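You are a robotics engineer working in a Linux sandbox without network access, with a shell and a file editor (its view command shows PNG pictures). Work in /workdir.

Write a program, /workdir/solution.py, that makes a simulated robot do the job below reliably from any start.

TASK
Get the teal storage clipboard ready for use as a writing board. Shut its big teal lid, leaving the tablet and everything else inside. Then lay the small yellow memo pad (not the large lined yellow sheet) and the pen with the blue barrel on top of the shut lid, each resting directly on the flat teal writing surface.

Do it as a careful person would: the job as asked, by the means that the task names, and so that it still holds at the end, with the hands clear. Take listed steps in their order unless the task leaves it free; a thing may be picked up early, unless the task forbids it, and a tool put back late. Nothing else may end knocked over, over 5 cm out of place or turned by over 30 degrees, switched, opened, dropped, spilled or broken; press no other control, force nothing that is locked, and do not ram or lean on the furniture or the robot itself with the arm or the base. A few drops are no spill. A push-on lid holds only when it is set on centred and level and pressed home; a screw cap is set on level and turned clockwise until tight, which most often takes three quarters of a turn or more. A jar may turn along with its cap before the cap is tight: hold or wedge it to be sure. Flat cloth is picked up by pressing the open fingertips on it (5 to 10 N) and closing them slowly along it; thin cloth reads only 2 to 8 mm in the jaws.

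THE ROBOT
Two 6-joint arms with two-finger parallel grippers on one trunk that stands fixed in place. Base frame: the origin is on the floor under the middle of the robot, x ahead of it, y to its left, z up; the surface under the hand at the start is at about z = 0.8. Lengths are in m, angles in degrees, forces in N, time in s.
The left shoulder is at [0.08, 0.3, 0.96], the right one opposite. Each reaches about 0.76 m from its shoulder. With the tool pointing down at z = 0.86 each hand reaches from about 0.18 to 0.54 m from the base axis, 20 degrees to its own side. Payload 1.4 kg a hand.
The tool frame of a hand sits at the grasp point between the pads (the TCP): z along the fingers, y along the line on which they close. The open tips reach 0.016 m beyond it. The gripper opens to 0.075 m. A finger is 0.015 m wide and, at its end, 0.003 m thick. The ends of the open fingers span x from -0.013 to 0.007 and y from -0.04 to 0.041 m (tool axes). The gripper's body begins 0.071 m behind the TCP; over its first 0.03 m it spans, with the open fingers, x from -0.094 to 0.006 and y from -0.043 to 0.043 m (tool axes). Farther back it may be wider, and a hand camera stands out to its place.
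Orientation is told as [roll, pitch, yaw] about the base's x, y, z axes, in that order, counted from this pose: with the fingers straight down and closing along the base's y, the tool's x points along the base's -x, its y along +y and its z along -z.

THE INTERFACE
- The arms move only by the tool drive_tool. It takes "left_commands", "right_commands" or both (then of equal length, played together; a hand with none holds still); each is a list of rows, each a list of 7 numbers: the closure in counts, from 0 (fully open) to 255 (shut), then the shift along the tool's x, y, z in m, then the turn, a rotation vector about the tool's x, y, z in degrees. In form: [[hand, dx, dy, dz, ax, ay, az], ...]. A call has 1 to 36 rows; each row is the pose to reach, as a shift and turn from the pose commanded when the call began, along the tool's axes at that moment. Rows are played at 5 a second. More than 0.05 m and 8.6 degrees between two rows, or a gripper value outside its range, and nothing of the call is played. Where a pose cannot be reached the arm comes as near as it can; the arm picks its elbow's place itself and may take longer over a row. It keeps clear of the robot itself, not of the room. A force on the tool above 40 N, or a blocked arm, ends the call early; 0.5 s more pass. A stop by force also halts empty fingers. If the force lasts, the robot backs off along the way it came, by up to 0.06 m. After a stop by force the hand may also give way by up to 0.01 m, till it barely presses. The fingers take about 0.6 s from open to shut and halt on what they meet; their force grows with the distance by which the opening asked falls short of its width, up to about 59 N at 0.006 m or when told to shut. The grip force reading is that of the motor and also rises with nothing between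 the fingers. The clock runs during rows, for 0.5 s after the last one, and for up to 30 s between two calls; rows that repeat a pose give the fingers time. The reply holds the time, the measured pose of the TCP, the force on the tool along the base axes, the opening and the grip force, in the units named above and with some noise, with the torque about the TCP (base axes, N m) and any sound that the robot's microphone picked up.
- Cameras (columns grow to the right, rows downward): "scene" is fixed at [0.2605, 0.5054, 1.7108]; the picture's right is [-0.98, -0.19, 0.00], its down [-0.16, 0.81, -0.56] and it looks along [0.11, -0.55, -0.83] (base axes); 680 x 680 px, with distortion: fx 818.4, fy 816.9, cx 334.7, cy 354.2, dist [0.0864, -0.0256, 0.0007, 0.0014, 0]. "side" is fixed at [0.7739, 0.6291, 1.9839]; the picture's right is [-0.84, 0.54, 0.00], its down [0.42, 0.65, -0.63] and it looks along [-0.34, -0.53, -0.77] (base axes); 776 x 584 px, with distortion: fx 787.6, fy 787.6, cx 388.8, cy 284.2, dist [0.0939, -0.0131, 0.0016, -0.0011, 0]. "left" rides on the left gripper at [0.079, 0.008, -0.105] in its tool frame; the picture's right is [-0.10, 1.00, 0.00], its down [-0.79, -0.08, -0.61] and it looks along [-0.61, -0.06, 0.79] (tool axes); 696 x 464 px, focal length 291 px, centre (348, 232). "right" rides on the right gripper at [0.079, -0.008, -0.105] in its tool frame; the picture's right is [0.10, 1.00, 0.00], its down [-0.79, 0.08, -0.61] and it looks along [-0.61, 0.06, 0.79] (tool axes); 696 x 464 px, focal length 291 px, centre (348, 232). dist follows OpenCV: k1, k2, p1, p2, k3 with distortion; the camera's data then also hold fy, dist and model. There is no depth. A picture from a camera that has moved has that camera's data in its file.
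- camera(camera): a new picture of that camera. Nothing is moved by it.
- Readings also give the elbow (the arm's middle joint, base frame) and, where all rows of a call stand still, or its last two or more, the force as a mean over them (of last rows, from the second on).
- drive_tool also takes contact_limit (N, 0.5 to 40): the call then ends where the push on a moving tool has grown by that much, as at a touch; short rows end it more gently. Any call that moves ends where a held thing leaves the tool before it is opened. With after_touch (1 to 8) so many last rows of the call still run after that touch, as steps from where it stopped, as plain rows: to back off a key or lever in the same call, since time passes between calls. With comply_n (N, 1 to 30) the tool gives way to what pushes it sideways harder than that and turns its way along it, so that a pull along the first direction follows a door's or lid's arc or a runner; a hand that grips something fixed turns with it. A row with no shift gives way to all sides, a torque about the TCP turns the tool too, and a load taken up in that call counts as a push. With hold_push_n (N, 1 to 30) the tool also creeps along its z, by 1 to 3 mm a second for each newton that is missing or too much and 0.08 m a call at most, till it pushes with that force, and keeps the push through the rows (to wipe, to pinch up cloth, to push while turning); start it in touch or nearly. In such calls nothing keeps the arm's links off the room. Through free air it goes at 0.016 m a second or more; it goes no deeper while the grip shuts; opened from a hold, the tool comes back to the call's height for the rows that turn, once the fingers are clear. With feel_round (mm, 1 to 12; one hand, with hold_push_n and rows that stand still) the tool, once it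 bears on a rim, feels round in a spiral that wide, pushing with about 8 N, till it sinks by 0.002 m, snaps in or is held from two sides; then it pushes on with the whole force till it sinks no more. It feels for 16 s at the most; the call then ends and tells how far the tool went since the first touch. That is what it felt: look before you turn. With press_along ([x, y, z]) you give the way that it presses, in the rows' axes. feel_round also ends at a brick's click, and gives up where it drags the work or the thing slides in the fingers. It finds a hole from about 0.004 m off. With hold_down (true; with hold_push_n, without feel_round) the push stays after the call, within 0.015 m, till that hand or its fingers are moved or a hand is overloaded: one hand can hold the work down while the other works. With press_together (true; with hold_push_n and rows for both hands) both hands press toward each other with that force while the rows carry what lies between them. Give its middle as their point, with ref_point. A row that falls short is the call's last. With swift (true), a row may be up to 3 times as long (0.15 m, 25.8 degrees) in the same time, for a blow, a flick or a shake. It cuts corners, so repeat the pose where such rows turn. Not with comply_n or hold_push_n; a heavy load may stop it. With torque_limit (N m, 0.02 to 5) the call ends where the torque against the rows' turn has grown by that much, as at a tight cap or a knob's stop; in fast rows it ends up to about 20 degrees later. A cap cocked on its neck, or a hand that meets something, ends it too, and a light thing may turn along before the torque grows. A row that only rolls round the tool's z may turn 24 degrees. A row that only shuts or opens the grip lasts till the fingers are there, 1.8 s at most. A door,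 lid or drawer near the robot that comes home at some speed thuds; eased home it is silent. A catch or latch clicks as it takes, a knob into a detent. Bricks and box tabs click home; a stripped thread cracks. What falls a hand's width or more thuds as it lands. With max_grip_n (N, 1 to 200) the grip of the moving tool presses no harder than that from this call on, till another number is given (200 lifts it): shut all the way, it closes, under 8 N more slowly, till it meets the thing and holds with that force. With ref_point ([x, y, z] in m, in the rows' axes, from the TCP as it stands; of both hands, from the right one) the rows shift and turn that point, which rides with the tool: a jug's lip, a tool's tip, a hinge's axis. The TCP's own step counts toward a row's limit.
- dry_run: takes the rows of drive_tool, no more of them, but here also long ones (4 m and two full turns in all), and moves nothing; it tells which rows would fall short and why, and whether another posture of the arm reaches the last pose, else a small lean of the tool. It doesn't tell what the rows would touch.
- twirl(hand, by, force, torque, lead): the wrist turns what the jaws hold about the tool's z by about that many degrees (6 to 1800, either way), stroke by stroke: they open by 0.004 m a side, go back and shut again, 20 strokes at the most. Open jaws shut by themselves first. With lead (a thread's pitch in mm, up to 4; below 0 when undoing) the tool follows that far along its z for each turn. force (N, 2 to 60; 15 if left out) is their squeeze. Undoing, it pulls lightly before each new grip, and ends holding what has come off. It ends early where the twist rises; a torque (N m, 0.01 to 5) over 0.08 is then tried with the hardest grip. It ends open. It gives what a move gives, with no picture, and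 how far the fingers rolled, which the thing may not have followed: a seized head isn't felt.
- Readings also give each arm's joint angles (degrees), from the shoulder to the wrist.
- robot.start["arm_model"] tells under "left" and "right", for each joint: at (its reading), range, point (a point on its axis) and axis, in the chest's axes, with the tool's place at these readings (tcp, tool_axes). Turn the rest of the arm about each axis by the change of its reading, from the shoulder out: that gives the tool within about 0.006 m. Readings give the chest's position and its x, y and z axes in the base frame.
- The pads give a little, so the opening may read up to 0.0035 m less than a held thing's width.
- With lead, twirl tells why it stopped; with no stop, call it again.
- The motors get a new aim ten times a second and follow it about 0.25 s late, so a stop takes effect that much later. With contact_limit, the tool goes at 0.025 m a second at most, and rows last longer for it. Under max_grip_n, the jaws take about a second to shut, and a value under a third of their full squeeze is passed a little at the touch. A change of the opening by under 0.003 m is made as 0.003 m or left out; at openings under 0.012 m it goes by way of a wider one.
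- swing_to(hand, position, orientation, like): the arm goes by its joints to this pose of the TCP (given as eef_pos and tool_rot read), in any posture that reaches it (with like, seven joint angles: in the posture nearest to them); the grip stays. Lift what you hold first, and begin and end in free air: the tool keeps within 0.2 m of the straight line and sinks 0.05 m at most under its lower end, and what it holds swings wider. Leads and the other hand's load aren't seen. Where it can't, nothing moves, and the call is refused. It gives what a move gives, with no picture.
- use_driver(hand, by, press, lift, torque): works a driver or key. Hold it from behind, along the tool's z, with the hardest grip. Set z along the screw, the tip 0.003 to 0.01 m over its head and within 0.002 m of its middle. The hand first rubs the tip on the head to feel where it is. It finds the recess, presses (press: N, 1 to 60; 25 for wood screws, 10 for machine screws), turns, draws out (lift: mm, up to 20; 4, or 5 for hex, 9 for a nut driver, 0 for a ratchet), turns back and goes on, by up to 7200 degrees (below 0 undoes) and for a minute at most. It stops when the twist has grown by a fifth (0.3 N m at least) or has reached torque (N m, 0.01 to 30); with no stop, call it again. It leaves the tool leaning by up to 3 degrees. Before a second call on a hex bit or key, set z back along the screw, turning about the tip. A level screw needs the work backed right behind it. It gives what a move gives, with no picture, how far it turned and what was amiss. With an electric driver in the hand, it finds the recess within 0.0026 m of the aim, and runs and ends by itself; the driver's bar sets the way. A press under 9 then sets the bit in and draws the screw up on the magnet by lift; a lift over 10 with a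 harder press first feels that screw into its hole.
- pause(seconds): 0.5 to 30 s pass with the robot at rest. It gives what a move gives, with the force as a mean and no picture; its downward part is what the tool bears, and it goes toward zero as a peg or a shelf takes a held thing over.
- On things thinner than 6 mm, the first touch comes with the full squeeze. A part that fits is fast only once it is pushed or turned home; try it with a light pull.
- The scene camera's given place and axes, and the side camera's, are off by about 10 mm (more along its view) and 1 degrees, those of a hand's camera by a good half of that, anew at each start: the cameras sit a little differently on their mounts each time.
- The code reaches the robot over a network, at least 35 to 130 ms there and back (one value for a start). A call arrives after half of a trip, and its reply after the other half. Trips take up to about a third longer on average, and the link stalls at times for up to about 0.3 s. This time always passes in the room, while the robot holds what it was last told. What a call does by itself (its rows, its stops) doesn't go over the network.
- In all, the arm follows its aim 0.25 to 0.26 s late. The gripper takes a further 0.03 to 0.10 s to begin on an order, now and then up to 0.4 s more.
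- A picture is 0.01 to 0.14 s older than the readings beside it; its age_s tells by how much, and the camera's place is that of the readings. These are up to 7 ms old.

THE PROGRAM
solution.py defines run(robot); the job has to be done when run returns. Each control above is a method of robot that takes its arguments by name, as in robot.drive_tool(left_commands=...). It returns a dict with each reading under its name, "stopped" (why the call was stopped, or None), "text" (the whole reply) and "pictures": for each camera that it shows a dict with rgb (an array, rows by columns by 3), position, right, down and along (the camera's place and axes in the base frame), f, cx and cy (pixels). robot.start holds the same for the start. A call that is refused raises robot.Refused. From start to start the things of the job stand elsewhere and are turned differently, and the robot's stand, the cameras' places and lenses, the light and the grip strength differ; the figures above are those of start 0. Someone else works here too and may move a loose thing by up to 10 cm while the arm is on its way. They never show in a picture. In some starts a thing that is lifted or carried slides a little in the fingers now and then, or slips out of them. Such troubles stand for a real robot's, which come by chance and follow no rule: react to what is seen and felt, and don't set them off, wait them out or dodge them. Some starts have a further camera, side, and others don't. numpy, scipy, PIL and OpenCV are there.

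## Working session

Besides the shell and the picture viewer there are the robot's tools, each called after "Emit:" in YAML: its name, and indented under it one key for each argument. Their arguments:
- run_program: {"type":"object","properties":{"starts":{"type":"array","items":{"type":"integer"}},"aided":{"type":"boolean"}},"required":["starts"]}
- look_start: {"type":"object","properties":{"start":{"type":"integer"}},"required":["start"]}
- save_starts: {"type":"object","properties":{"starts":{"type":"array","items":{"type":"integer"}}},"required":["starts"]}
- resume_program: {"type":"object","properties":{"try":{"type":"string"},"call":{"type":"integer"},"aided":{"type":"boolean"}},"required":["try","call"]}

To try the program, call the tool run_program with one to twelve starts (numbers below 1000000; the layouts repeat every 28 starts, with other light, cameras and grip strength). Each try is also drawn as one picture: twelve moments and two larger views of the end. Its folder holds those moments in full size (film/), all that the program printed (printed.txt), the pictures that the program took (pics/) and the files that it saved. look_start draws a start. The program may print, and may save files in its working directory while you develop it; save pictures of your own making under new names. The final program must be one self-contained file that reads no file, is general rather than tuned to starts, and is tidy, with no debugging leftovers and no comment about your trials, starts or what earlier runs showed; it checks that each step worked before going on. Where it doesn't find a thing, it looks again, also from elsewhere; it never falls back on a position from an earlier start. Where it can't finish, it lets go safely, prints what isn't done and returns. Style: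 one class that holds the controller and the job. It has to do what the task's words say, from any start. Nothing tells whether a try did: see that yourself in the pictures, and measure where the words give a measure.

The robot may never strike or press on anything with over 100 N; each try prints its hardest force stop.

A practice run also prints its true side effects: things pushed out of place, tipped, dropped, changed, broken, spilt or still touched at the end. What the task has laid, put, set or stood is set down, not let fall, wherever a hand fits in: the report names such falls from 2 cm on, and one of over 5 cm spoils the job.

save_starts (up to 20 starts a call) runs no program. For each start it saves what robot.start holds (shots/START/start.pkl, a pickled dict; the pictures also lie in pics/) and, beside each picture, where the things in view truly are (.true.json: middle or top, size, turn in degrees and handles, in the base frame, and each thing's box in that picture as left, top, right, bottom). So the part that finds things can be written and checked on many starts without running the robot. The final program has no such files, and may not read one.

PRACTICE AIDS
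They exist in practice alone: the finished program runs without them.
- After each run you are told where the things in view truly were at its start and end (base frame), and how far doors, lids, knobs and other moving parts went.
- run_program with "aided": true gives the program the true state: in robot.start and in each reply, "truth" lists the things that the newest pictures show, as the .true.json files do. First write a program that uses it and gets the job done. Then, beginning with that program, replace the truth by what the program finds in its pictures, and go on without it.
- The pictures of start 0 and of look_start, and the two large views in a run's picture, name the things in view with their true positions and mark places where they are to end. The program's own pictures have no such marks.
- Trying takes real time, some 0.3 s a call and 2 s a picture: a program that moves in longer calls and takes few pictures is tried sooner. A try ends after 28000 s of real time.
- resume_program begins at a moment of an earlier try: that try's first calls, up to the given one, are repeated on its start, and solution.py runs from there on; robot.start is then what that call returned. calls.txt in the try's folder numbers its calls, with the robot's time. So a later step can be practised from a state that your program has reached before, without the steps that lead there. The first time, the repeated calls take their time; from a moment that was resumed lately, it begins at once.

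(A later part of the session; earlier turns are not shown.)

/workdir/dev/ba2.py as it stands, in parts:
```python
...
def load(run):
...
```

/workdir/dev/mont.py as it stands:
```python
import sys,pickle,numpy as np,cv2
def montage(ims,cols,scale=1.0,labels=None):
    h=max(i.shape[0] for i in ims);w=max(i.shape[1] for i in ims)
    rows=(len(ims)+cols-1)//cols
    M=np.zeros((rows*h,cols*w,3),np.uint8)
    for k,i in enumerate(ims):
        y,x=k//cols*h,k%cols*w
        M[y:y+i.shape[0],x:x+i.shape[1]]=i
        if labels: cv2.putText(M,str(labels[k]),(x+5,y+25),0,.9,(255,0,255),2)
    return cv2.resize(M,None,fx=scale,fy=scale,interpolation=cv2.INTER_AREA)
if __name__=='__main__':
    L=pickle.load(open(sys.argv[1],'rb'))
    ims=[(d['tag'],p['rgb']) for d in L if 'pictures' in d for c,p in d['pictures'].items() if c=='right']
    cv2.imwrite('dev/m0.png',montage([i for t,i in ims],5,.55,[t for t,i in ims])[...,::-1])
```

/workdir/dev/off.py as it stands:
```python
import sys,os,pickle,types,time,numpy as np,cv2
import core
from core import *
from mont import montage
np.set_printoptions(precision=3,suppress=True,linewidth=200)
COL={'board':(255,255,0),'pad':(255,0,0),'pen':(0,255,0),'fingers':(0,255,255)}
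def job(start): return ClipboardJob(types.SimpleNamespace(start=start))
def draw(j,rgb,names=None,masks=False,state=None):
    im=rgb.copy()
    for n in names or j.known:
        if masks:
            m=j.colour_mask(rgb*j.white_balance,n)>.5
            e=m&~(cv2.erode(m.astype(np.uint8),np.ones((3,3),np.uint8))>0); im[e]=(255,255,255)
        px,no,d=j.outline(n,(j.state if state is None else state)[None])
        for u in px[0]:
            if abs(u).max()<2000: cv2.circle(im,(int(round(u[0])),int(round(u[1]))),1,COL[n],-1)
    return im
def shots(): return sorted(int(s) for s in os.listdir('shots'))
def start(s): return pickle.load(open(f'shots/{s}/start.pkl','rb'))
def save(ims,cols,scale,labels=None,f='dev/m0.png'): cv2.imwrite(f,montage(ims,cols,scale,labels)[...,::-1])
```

```bash
cd /workdir && for d in runs/011_*; do echo $d; grep -E "CYCLE|RESULT|-> (rake|pick)|^handle|Trace|Error" $d/out.txt | cut -c1-200 | tr '\n' ' ' | sed 's/CYCLE/\nCYCLE/g; s/RESULT/\n   RESULT/g; s/[0-9.]*s / /g; s/  */ /g'; echo; done
```

```text
runs/011_start58
-> pick True 
CYCLE 0 pad dropped {'pad': ([0.48, -0.105, 0.822], -70.0, 19), 'pen': ([0.555, -0.27, 0.805], 33.0, 0)} handle (pad) -> pick False handle (pad) -> pick True handle (pen) -> pick True 
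 RESULT ['lid', 'pad', 'pen'] 73 call {'pad': ([0.346, 0.005, 0.832], -92.0, 0), 'pen': ([0.449, 0.047, 0.833], 64.0, 0)} -> pick True 
CYCLE 1 pen dropped {'pad': ([0.346, 0.005, 0.832], -92.0, 0), 'pen': ([0.322, -0.119, 0.805], -32.0, 31)} handle (pen) -> rake None handle (pen) -> rake None 
 RESULT ['lid', 'pad'] 61 call {'pad': ([0.346, 0.005, 0.832], -92.0, 0)} -> pick True 
CYCLE 2 pad dropped {'pad': ([0.396, -0.101, 0.823], 125.0, 20)} handle (pad) -> pick False handle (pad) -> pick True 
 RESULT ['lid', 'pad'] 88 call {'pad': ([0.35, 0.025, 0.832], 94.0, 0)} -> pick False 
CYCLE 3 pen dropped {'pad': ([0.35, 0.025, 0.832], 94.0, 0)} 
 RESULT ['lid', 'pad'] 32 call {'pad': ([0.35, 0.025, 0.832], 94.0, 0)} -> pick True 
CYCLE 4 pad dropped {'pad': ([0.388, -0.096, 0.824], 110.0, 22)} handle (pad) -> pick False handle (pad) -> pick False handle (pad) -> pick True 
 RESULT ['lid', 'pad'] 93 call {'pad': ([0.349, 0.005, 0.832], 94.0, 0)} 
CYCLE 5 pen dropped {'pad': ([0.349, 0.005, 0.832], 94.0, 0)} 
 RESULT ['lid', 'pad'] 32 call {'pad': ([0.349, 0.005, 0.832], 94.0, 0)} -> pick True 
CYCLE 6 pad dropped {'pad': ([0.303, -0.098, 0.823], 97.0, 22)} handle (pad) -> pick True handle (pad) -> pick True 
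 RESULT ['lid', 'pad'] 86 call {'pad': ([0.404, 0.089, 0.832], 88.0, 0)} 
CYCLE 7 pen dropped {'pad': ([0.404, 0.089, 0.832], 88.0, 0)} 
 RESULT ['lid', 'pad'] 32 call {'pad': ([0.404, 0.089, 0.832], 88.0, 0)} 
runs/011_start65
-> pick True 
CYCLE 0 pad dropped {'pad': ([0.431, -0.262, 0.804], -77.0, 0), 'pen': ([0.618, -0.349, 0.805], -85.0, 0)} handle (pad) -> pick True handle (pen) -> pick True 
 RESULT ['lid', 'pad', 'pen'] 52 call {'pad': ([0.296, -0.004, 0.832], -92.0, 0), 'pen': ([0.381, -0.008, 0.833], -87.0, 0)} -> pick True 
CYCLE 1 pen dropped {'pad': ([0.296, -0.004, 0.832], -92.0, 0), 'pen': ([0.334, -0.174, 0.817], -122.0, 41)} handle (pen) -> pick True 
 RESULT ['lid', 'pad', 'pen'] 37 call {'pad': ([0.296, -0.004, 0.832], -92.0, 0), 'pen': ([0.381, -0.014, 0.833], -102.0, 31)} -> pick True 
CYCLE 2 pad dropped {'pad': ([0.255, -0.144, 0.824], 115.0, 22), 'pen': ([0.381, -0.014, 0.833], -102.0, 31)} handle (pad) -> pick True handle (pad) -> pick True 
 RESULT ['lid', 'pad', 'pen'] 49 call {'pad': ([0.298, -0.001, 0.832], 88.0, 0), 'pen': ([0.381, -0.014, 0.833], -102.0, 31)} -> pick True 
CYCLE 3 pen dropped {'pad': ([0.299, -0.001, 0.832], 88.0, 0), 'pen': ([0.492, -0.19, 0.805], -169.0, 31)} handle (pen) -> pick True 
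 RESULT ['lid', 'pad', 'pen'] 28 call {'pad': ([0.299, -0.001, 0.832], 88.0, 0), 'pen': ([0.395, 0.002, 0.833], 115.0, 31)} -> pick True 
CYCLE 4 pad dropped {'pad': ([0.382, -0.162, 0.804], 2.0, 0), 'pen': ([0.395, 0.002, 0.833], 115.0, 31)} handle (pad) -> rake None handle (pad) -> pick True 
 RESULT ['lid', 'pad', 'pen'] 38 call {'pad': ([0.3, -0.002, 0.832], 91.0, 0), 'pen': ([0.395, 0.002, 0.833], 115.0, 31)} -> pick True 
CYCLE 5 pen dropped {'pad': ([0.3, -0.002, 0.832], 91.0, 0), 'pen': ([0.331, -0.111, 0.833], -174.0, 36)} handle (pen) -> pick True 
 RESULT ['lid', 'pad', 'pen'] 27 call {'pad': ([0.3, -0.002, 0.832], 91.0, 0), 'pen': ([0.38, -0.01, 0.833], -98.0, 36)} -> pick True 
CYCLE 6 pad dropped {'pad': ([0.337, -0.146, 0.824], 110.0, 22), 'pen': ([0.38, -0.01, 0.833], -98.0, 36)} handle (pad) -> pick True 
 RESULT ['lid', 'pad', 'pen'] 29 call {'pad': ([0.295, -0.008, 0.832], 94.0, 0), 'pen': ([0.38, -0.01, 0.833], -98.0, 36)} -> pick True 
CYCLE 7 pen dropped {'pad': ([0.295, -0.008, 0.832], 94.0, 0), 'pen': ([0.253, -0.152, 0.823], -89.0, 41)} handle (pen) -> pick True handle (pen) -> pick True 
 RESULT ['lid', 'pad'] 70 call {'pad': ([0.295, -0.008, 0.832], 94.0, 0)} 
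```

```bash
cd /workdir && cat > dev/cyc.sh <<'E'
sed -n "/^CYCLE $2/,/^RESULT/p" runs/$1/out.txt | grep -v -E "^ *(-> )?(find|plan|lower|carry|set_down) [({N]|-> handle" | sed 's/^ *//; s/  */ /g; s/, / /g; s/0\.\([0-9]\)/.\1/g; s/\. / /g' | cut -c1-${4:-170} | sed -n "${3:-1,60}p"
E
sh dev/cyc.sh 011_start58 1 1,42
```

```text
CYCLE 1 pen dropped {'pad': ([.346 .005 .832] -92.0 0) 'pen': ([.322 -.119 .805] -32.0 31)}
#144 d 2 <[ .377 -.24 1.117] [-22 -39 78.]> low 1.0903 F [1.0 -.1 -1.2] gap .0751 
#145 look board [.42 .047 .8 .4 .2 -1.7 .1] pad [.347 .008 .832 .1 -.3 627.5] | bo .54/.98 pa 1.00/.96 pe .43/.94
#146 d 10 <[ .349 -.044 .972] [-24 5 87.]> low .9417 F [-1.0 -2.2 -.7] gap .0751 
#147 look board [.42 .047 .8 .4 .2 -1.7 .1] pad [.348 .008 .832 .1 -.3 627.5] pen [.282 -.092 .805 .0 -.0 148.1] | bo .57/.94 pa .82/.98 pe 1.00/.85
handle (pen)
rake (pen)
#148 d 9 <[ .282 -.091 .884] [-0 1 43.]> low .8680 F [3.3 3.5 -.5] gap .0423 
#149 d 4 <[ .283 -.09 .859] [-0 -1 43.]> low .8433 F [.8 2.1 1.6] gap .0226 
#150 d 6 <[ .283 -.092 .837] [-0 0 43.]> low .8217 F [-.2 .7 2.3] gap .0 
#151 d 4 <[ .282 -.093 .825] [-0 0 43.]> low .8092 F [-.3 .3 1.9] gap .0 
#152 d 2 <[ .28 -.093 .823] [ 0 0 43.]> low .8071 F [-.8 .4 2.8] gap .0 
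#153 d 2 <[ .278 -.093 .821] [ 1 1 43.]> low .8054 F [-.9 .0 5.2] gap .0 
#154 d 2 <[ .278 -.093 .821] [ 1 1 43.]> low .8051 F [-.3 1.1 7.1] gap .0 
#155 d 3 <[ .277 -.093 .821] [ 1 1 43.]> low .8052 F [-3.0 -1.5 2.7] gap .0 
-> lower -.0048 .1s
#156 d 11 <[ .279 -.138 .812] [ 1 1 43.]> low .7960 F [1.4 3.4 -.1] gap .0 
-> rake None .1s
#157 d 7 <[ .276 -.14 .868] [ 2 2 43.]> low .8517 F [-.3 -.1 -1.3] gap .0 
#158 d 11 <[ .379 -.239 1.115] [-22 -40 78.]> low 1.0891 F [-.5 1.1 -1.4] gap .0748 
#159 look board [.42 .047 .8 .4 .2 -1.7 .1] pad [.347 .008 .832 .1 -.4 627.5] | bo .54/.98 pa 1.00/.96 pe .47/.00
#160 d 11 <[ .296 -.087 .946] [20 -1 38.]> low .9176 F [-1.9 -1.1 1.0] gap .0748 
#161 look pad [.347 .009 .832 .1 -.3 627.4] pen [.277 -.106 .805 -.0 -.0 137.7] | pa 1.00/.96 pe 1.00/.89
handle (pen)
rake (pen)
#162 d 4 <[ .277 -.106 .884] [ 0 0 42.]> low .8683 F [.5 1.4 -.5] gap .0539 
#163 d 4 <[ .279 -.106 .859] [ 0 -1 42.]> low .8436 F [1.9 1.8 1.4] gap .027 
#164 d 6 <[ .275 -.106 .835] [-0 1 42.]> low .8188 F [-.6 -1.7 -.1] gap .0 
#165 d 4 <[ .277 -.104 .827] [-0 -1 42.]> low .8108 F [.4 .0 2.2] gap .0 
#166 d 2 <[ .278 -.105 .823] [-0 -1 42.]> low .8071 F [.5 -.2 2.8] gap .0 
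#167 d 2 <[ .276 -.104 .821] [ 0 -0 42.]> low .8048 F [.5 .5 2.3] gap .0 
#168 d 2 <[ .277 -.103 .816] [ 0 -1 42.]> low .8003 F [-.3 -.2 2.7] gap .0 
#169 d 2 <[ .277 -.103 .811] [ 0 -1 42.]> low .7955 F [.2 .7 1.5] gap .0 ['heard: thud']
#170 d 2 <[ .277 -.103 .811] [ 0 -1 42.]> low .7955 F [-.6 -.7 2.0] gap .0 
-> lower -.0143 .1s
#171 d 11 <[ .261 -.153 .803] [ 0 1 41.]> low .7872 F [1.8 2.5 -.8] gap .0 
-> rake None .1s
#172 d 6 <[ .259 -.154 .859] [ 1 1 41.]> low .8430 F [1.0 .4 -2.2] gap .0 
#173 d 12 <[ .377 -.239 1.117] [-22 -40 78.]> low 1.0906 F [.4 1.0 -3.5] gap .0751 
#174 look board [.42 .047 .8 .4 .2 -1.7 .1] pad [.347 .009 .832 -.1 .4 807.5] | bo .55/.97 pa 1.00/.96
#175 d 11 <[ .288 -.104 .946] [20 -1 37.]> low .9177 F [-3.3 -1.8 -.7] gap .0751 
#176 look pad [.347 .009 .832 .0 -.4 987.4] | pa 1.00/.95 pe 1.00/.00
```

```bash
cd /workdir && sh dev/cyc.sh 011_start58 6 1,32; echo; sh dev/cyc.sh 011_start65 7 1,50
```

```text
CYCLE 6 pad dropped {'pad': ([.303 -.098 .823] 97.0 22)}
#593 d 2 <[ .379 -.238 1.111] [-22 -39 78.]> low 1.0845 F [-.4 1.2 -3.3] gap .0751 
#594 look board [.423 .048 .799 .6 .4 -1.6 -.2] pad [.304 -.087 .827 -1.6 -.4 95.7] | bo .54/.92 pa .77/.99 pe .25/.00
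#595 d 15 <[ .314 -.078 .972] [25 5 -3.]> low .9415 F [-1.0 -1.6 -.1] gap .0751 
#596 look board [.423 .047 .799 .6 .4 -1.6 -.2] pad [.305 -.093 .823 -2.1 -13.1 95.8] | bo .49/.89 pa 1.00/.95 pe 1.00/.00
handle (pad)
pick (pad <[ .305 -.096 .834] [ -2 -13 96.]> .0750)
#597 d 16 <[ .305 -.096 .893] [ -2 -13 95.]> low .8756 F [2.3 1.5 1.4] gap .0751 
#598 d 3 <[ .305 -.096 .893] [ -2 -13 95.]> low .8756 F [2.9 1.2 .0] gap .0751 
#599 look board [.423 .047 .799 .6 .5 -1.6 -.2] pad [.304 -.093 .824 2.2 14.9 275.8] | bo .30/.89 pa 1.00/.84 pe 1.00/.00
#600 d 4 <[ .306 -.095 .868] [ -2 -14 96.]> low .8502 F [-1.8 -1.5 2.8] gap .0751 
#601 look board [.423 .047 .799 .6 .5 -1.6 -.2] pad [.304 -.093 .824 -1.9 -15.6 455.9] | bo .23/.81 pa 1.00/.86 pe 1.00/.00
#602 d 6 <[ .304 -.096 .848] [ -2 -13 96.]> low .8305 F [.8 -.4 1.7] gap .0751 
#603 d 4 <[ .305 -.095 .835] [ -2 -13 96.]> low .8168 F [.1 -.8 1.8] gap .0751 
#604 d 2 <[ .304 -.095 .83 ] [ -2 -13 96.]> low .8125 F [.9 -.5 1.4] gap .0751 
#605 d 2 <[ .304 -.095 .826] [ -2 -13 96.]> low .8083 F [.7 -.1 1.7] gap .0751 
#606 d 2 <[ .304 -.095 .821] [ -2 -13 96.]> low .8037 F [-.1 -.9 1.2] gap .0751 
#607 d 2 <[ .304 -.094 .818] [ -2 -13 96.]> low .8001 F [-.1 -.7 2.7] gap .0751 
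#608 d 2 <[ .303 -.095 .816] [ -2 -13 96.]> low .7978 F [.3 -.4 1.2] gap .0751 
-> lower -.0176 .1s
#609 d 3 <[ .305 -.094 .815] [ -3 -13 96.]> low .7973 F [.1 -.1 1.3] gap .0545 
-> pick True .4s
#610 d 4 <[ .304 -.099 .839] [-1 2 97.]> low .8225 F [-1.9 -2.7 -1.0] gap .0545 
#611 d 2 <[ .306 -.097 .838] [-1 2 97.]> low .8217 F [-2.2 -3.2 -.6] gap .0545 
#612 d 11 <[ .345 -.01 .842] [ 1 5 96.]> low .8254 F [-4.5 -6.3 -.6] gap .0545 
#613 d 3 <[.352 .002 .841] [ 0 2 96.]> low .8247 F [-5.0 -6.6 2.2] gap .0545 
#614 d 2 <[.352 .002 .84 ] [-1 2 96.]> low .8237 F [1.2 .7 5.8] gap .0542 
#615 d 5 <[.352 .002 .838] [-2 3 96.]> low .8216 F [1.6 2.8 12.1] gap .0542 
#616 d 2 <[.352 .001 .838] [-2 3 96.]> low .8213 F [1.5 2.7 12.8] gap .0542 
#617 d 5 <[.352 .001 .839] [-2 3 96.]> low .8217 F [-4.4 -4.6 6.1] gap .0542 
-> lower .0142 .0s
#618 d 3 <[.352 .004 .838] [-2 3 96.]> low .8212 F [-5.2 -6.3 3.9] gap .0748 

CYCLE 7 pen dropped {'pad': ([.295 -.008 .832] 94.0 0) 'pen': ([.253 -.152 .823] -89.0 41)}
#464 d 2 <[ .347 -.201 1.082] [ -0 -29 47.]> low 1.0656 F [.2 2.2 -1.8] gap .0744 
#465 look board [.369 -.001 .8 1.0 .3 -.9 .0] pad [.294 -.004 .833 .1 -.1 273.8] | bo .58/.98 pa 1.00/.96 pe .21/.00
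#466 d 9 <[ .273 -.069 .966] [18 8 20.]> low .9393 F [-4.5 -3.7 -1.9] gap .0744 
#467 look board [.369 -.001 .8 .9 .3 -.9 .0] pad [.294 -.004 .833 -.1 .1 453.8] pen [.25 -.141 .833 18.0 -.0 -94.7] | bo .22/.89 pa 1.00/.97 pe 1.00/.91
handle (pen)
pick (pen <[ .25 -.141 .844] [ 0 0 85.]> .0340)
#468 d 11 <[ .251 -.14 .902] [ 1 0 85.]> low .8857 F [4.4 2.7 1.1] gap .0354 
#469 d 3 <[ .251 -.14 .902] [ 1 0 85.]> low .8858 F [2.7 1.6 .5] gap .0354 
#470 look board [.369 -.001 .8 .9 .3 -.9 .0] pen [.251 -.142 .833 18.0 -.0 -93.2] | bo .23/.91 pa .25/.99 pe 1.00/.86
#471 d 4 <[ .252 -.14 .875] [ 0 -0 86.]> low .8596 F [.0 -.3 1.2] gap .0354 
#472 look board [.369 -.001 .8 .9 .3 -.9 .0] pen [.251 -.142 .833 18.0 -.0 -92.6] | bo .23/.89 pe 1.00/.86
#473 d 6 <[ .251 -.143 .856] [-0 -0 88.]> low .8402 F [.5 -1.1 2.0] gap .0354 
#474 d 4 <[ .251 -.142 .843] [ 0 -0 88.]> low .8271 F [.3 .1 .6] gap .0354 
#475 d 2 <[ .251 -.142 .838] [-0 -0 88.]> low .8223 F [.5 .9 1.7] gap .0354 
#476 d 2 <[ .251 -.142 .834] [-0 -0 88.]> low .8186 F [.3 .2 1.6] gap .0354 
#477 d 2 <[ .251 -.142 .83 ] [ 0 -0 88.]> low .8146 F [.1 -.5 .5] gap .0354 
#478 d 2 <[ .251 -.142 .826] [ 0 -0 88.]> low .8097 F [-.3 -.7 1.0] gap .0354 
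#479 d 2 <[ .251 -.141 .825] [-0 -0 88.]> low .8088 F [.7 -.4 3.8] gap .0354 
-> lower -.0179 .1s
#480 d 3 <[ .249 -.143 .823] [ 0 1 87.]> low .8068 F [-2.3 -1.5 3.1] gap .0097 
-> pick True .6s
#481 d 3 <[ .254 -.142 .823] [-1 0 87.]> low .8069 F [.0 .4 2.0] gap .0336 
#482 d 7 <[ .252 -.145 .878] [-1 1 88.]> low .8615 F [.6 -.6 -2.9] gap .0338 
#483 d 10 <[ .348 -.2 1.078] [ 0 -29 46.]> low 1.0619 F [.6 1.5 -2.8] gap .075 
#484 look board [.369 -.001 .8 .9 .3 -.9 .0] pad [.294 -.004 .833 .1 -.2 633.7] | bo .58/.98 pa 1.00/.97
#485 d 9 <[ .268 -.077 .967] [18 7 20.]> low .9395 F [-.8 -.7 .9] gap .075 
#486 look board [.369 -.001 .8 .9 .3 -.9 .0] pad [.294 -.004 .833 -.0 .1 813.7] pen [.247 -.142 .833 18.0 -.0 -98.1] | bo .20/.89 pa 1.00/.97 pe 1.00/.92
handle (pen)
pick (pen <[ .247 -.144 .845] [ 6 -10 81.]> .0340)
#487 d 11 <[ .248 -.143 .903] [ 7 -10 80.]> low .8848 F [4.4 3.2 1.4] gap .0364 
#488 d 3 <[ .248 -.143 .903] [ 7 -10 80.]> low .8850 F [3.2 2.0 .2] gap .0334 
#489 look board [.369 -.001 .8 .9 .4 -.9 .0] pad [.294 -.004 .833 -.0 .1 813.7] pen [.247 -.143 .833 18.0 .0 -96.2] | bo .21/.92 pa .50/.91 pe 1.00/.90
#490 d 4 <[ .248 -.143 .877] [ 6 -10 82.]> low .8590 F [.7 -.1 1.2] gap .0334 
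#491 look pen [.248 -.143 .833 18.0 .0 -95.4] | bo .20/.94 pa .27/.99 pe 1.00/.80
#492 d 6 <[ .248 -.146 .857] [ 6 -10 84.]> low .8391 F [-.3 -1.1 2.0] gap .0334 
#493 d 4 <[ .249 -.145 .843] [ 6 -10 84.]> low .8248 F [1.4 1.3 1.4] gap .0334 
#494 d 2 <[ .249 -.145 .839] [ 6 -10 84.]> low .8205 F [-.8 .2 1.2] gap .0334 
#495 d 2 <[ .25 -.146 .834] [ 6 -10 84.]> low .8159 F [-.2 -.3 2.4] gap .0334 
#496 d 2 <[ .25 -.146 .83 ] [ 6 -10 84.]> low .8119 F [.0 -.1 1.0] gap .0334 
#497 d 2 <[ .25 -.146 .826] [ 6 -10 84.]> low .8077 F [.2 1.4 1.3] gap .0334 
#498 d 2 <[ .25 -.146 .822] [ 6 -10 84.]> low .8038 F [-.2 -.8 1.1] gap .0334 
-> lower -.0188 .1s
#499 d 3 <[ .249 -.146 .82 ] [ 6 -10 84.]> low .8036 F [.7 .6 .4] gap .0085 
-> pick True .8s
#500 d 3 <[ .249 -.146 .821] [ 6 -10 84.]> low .8023 F [-.1 .5 1.5] gap .0347 
#501 d 6 <[ .248 -.148 .876] [ 7 -9 84.]> low .8575 F [-.3 .8 -1.3] gap .0347 ['heard: thud']
#502 d 10 <[ .347 -.203 1.081] [ -0 -29 46.]> low 1.0646 F [1.7 1.3 .4] gap .0745 
#503 look board [.369 -.001 .8 1.0 .4 -.9 .1] pad [.294 -.004 .833 -.0 -.2 993.7] | bo .58/.98 pa 1.00/.98
#504 d 11 <[ .295 -.077 .96 ] [13 14 -4.]> low .9359 F [-.1 -.6 1.7] gap .0745 
```

```bash
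cd /workdir && cat > dev/show.py <<'E'
from off import *
ims=[];lab=[]
for run,want in zip(sys.argv[1::2],sys.argv[2::2]):
    L=pickle.load(open(f'runs/{run}/log.pkl','rb'));j=job(L[0][2]);want=eval(want)
    for i,(n,kw,rep,x) in enumerate(L):
        if x and i in want:
            j.state,j.known,j.reading,seen=x;ims.append(draw(j,rep['pictures']['right']['rgb'],names=j.known-{'fingers'}));lab.append('%d %s'%(i,' '.join(sorted(seen))))
save(ims,min(len(ims),3) if len(ims)!=4 else 2,.8 if len(ims)>4 else 1,lab)
E
python3 dev/show.py 011_start58 '[147,161,596,601]' 011_start65 '[467,472]'
```

```text
(no output)
```

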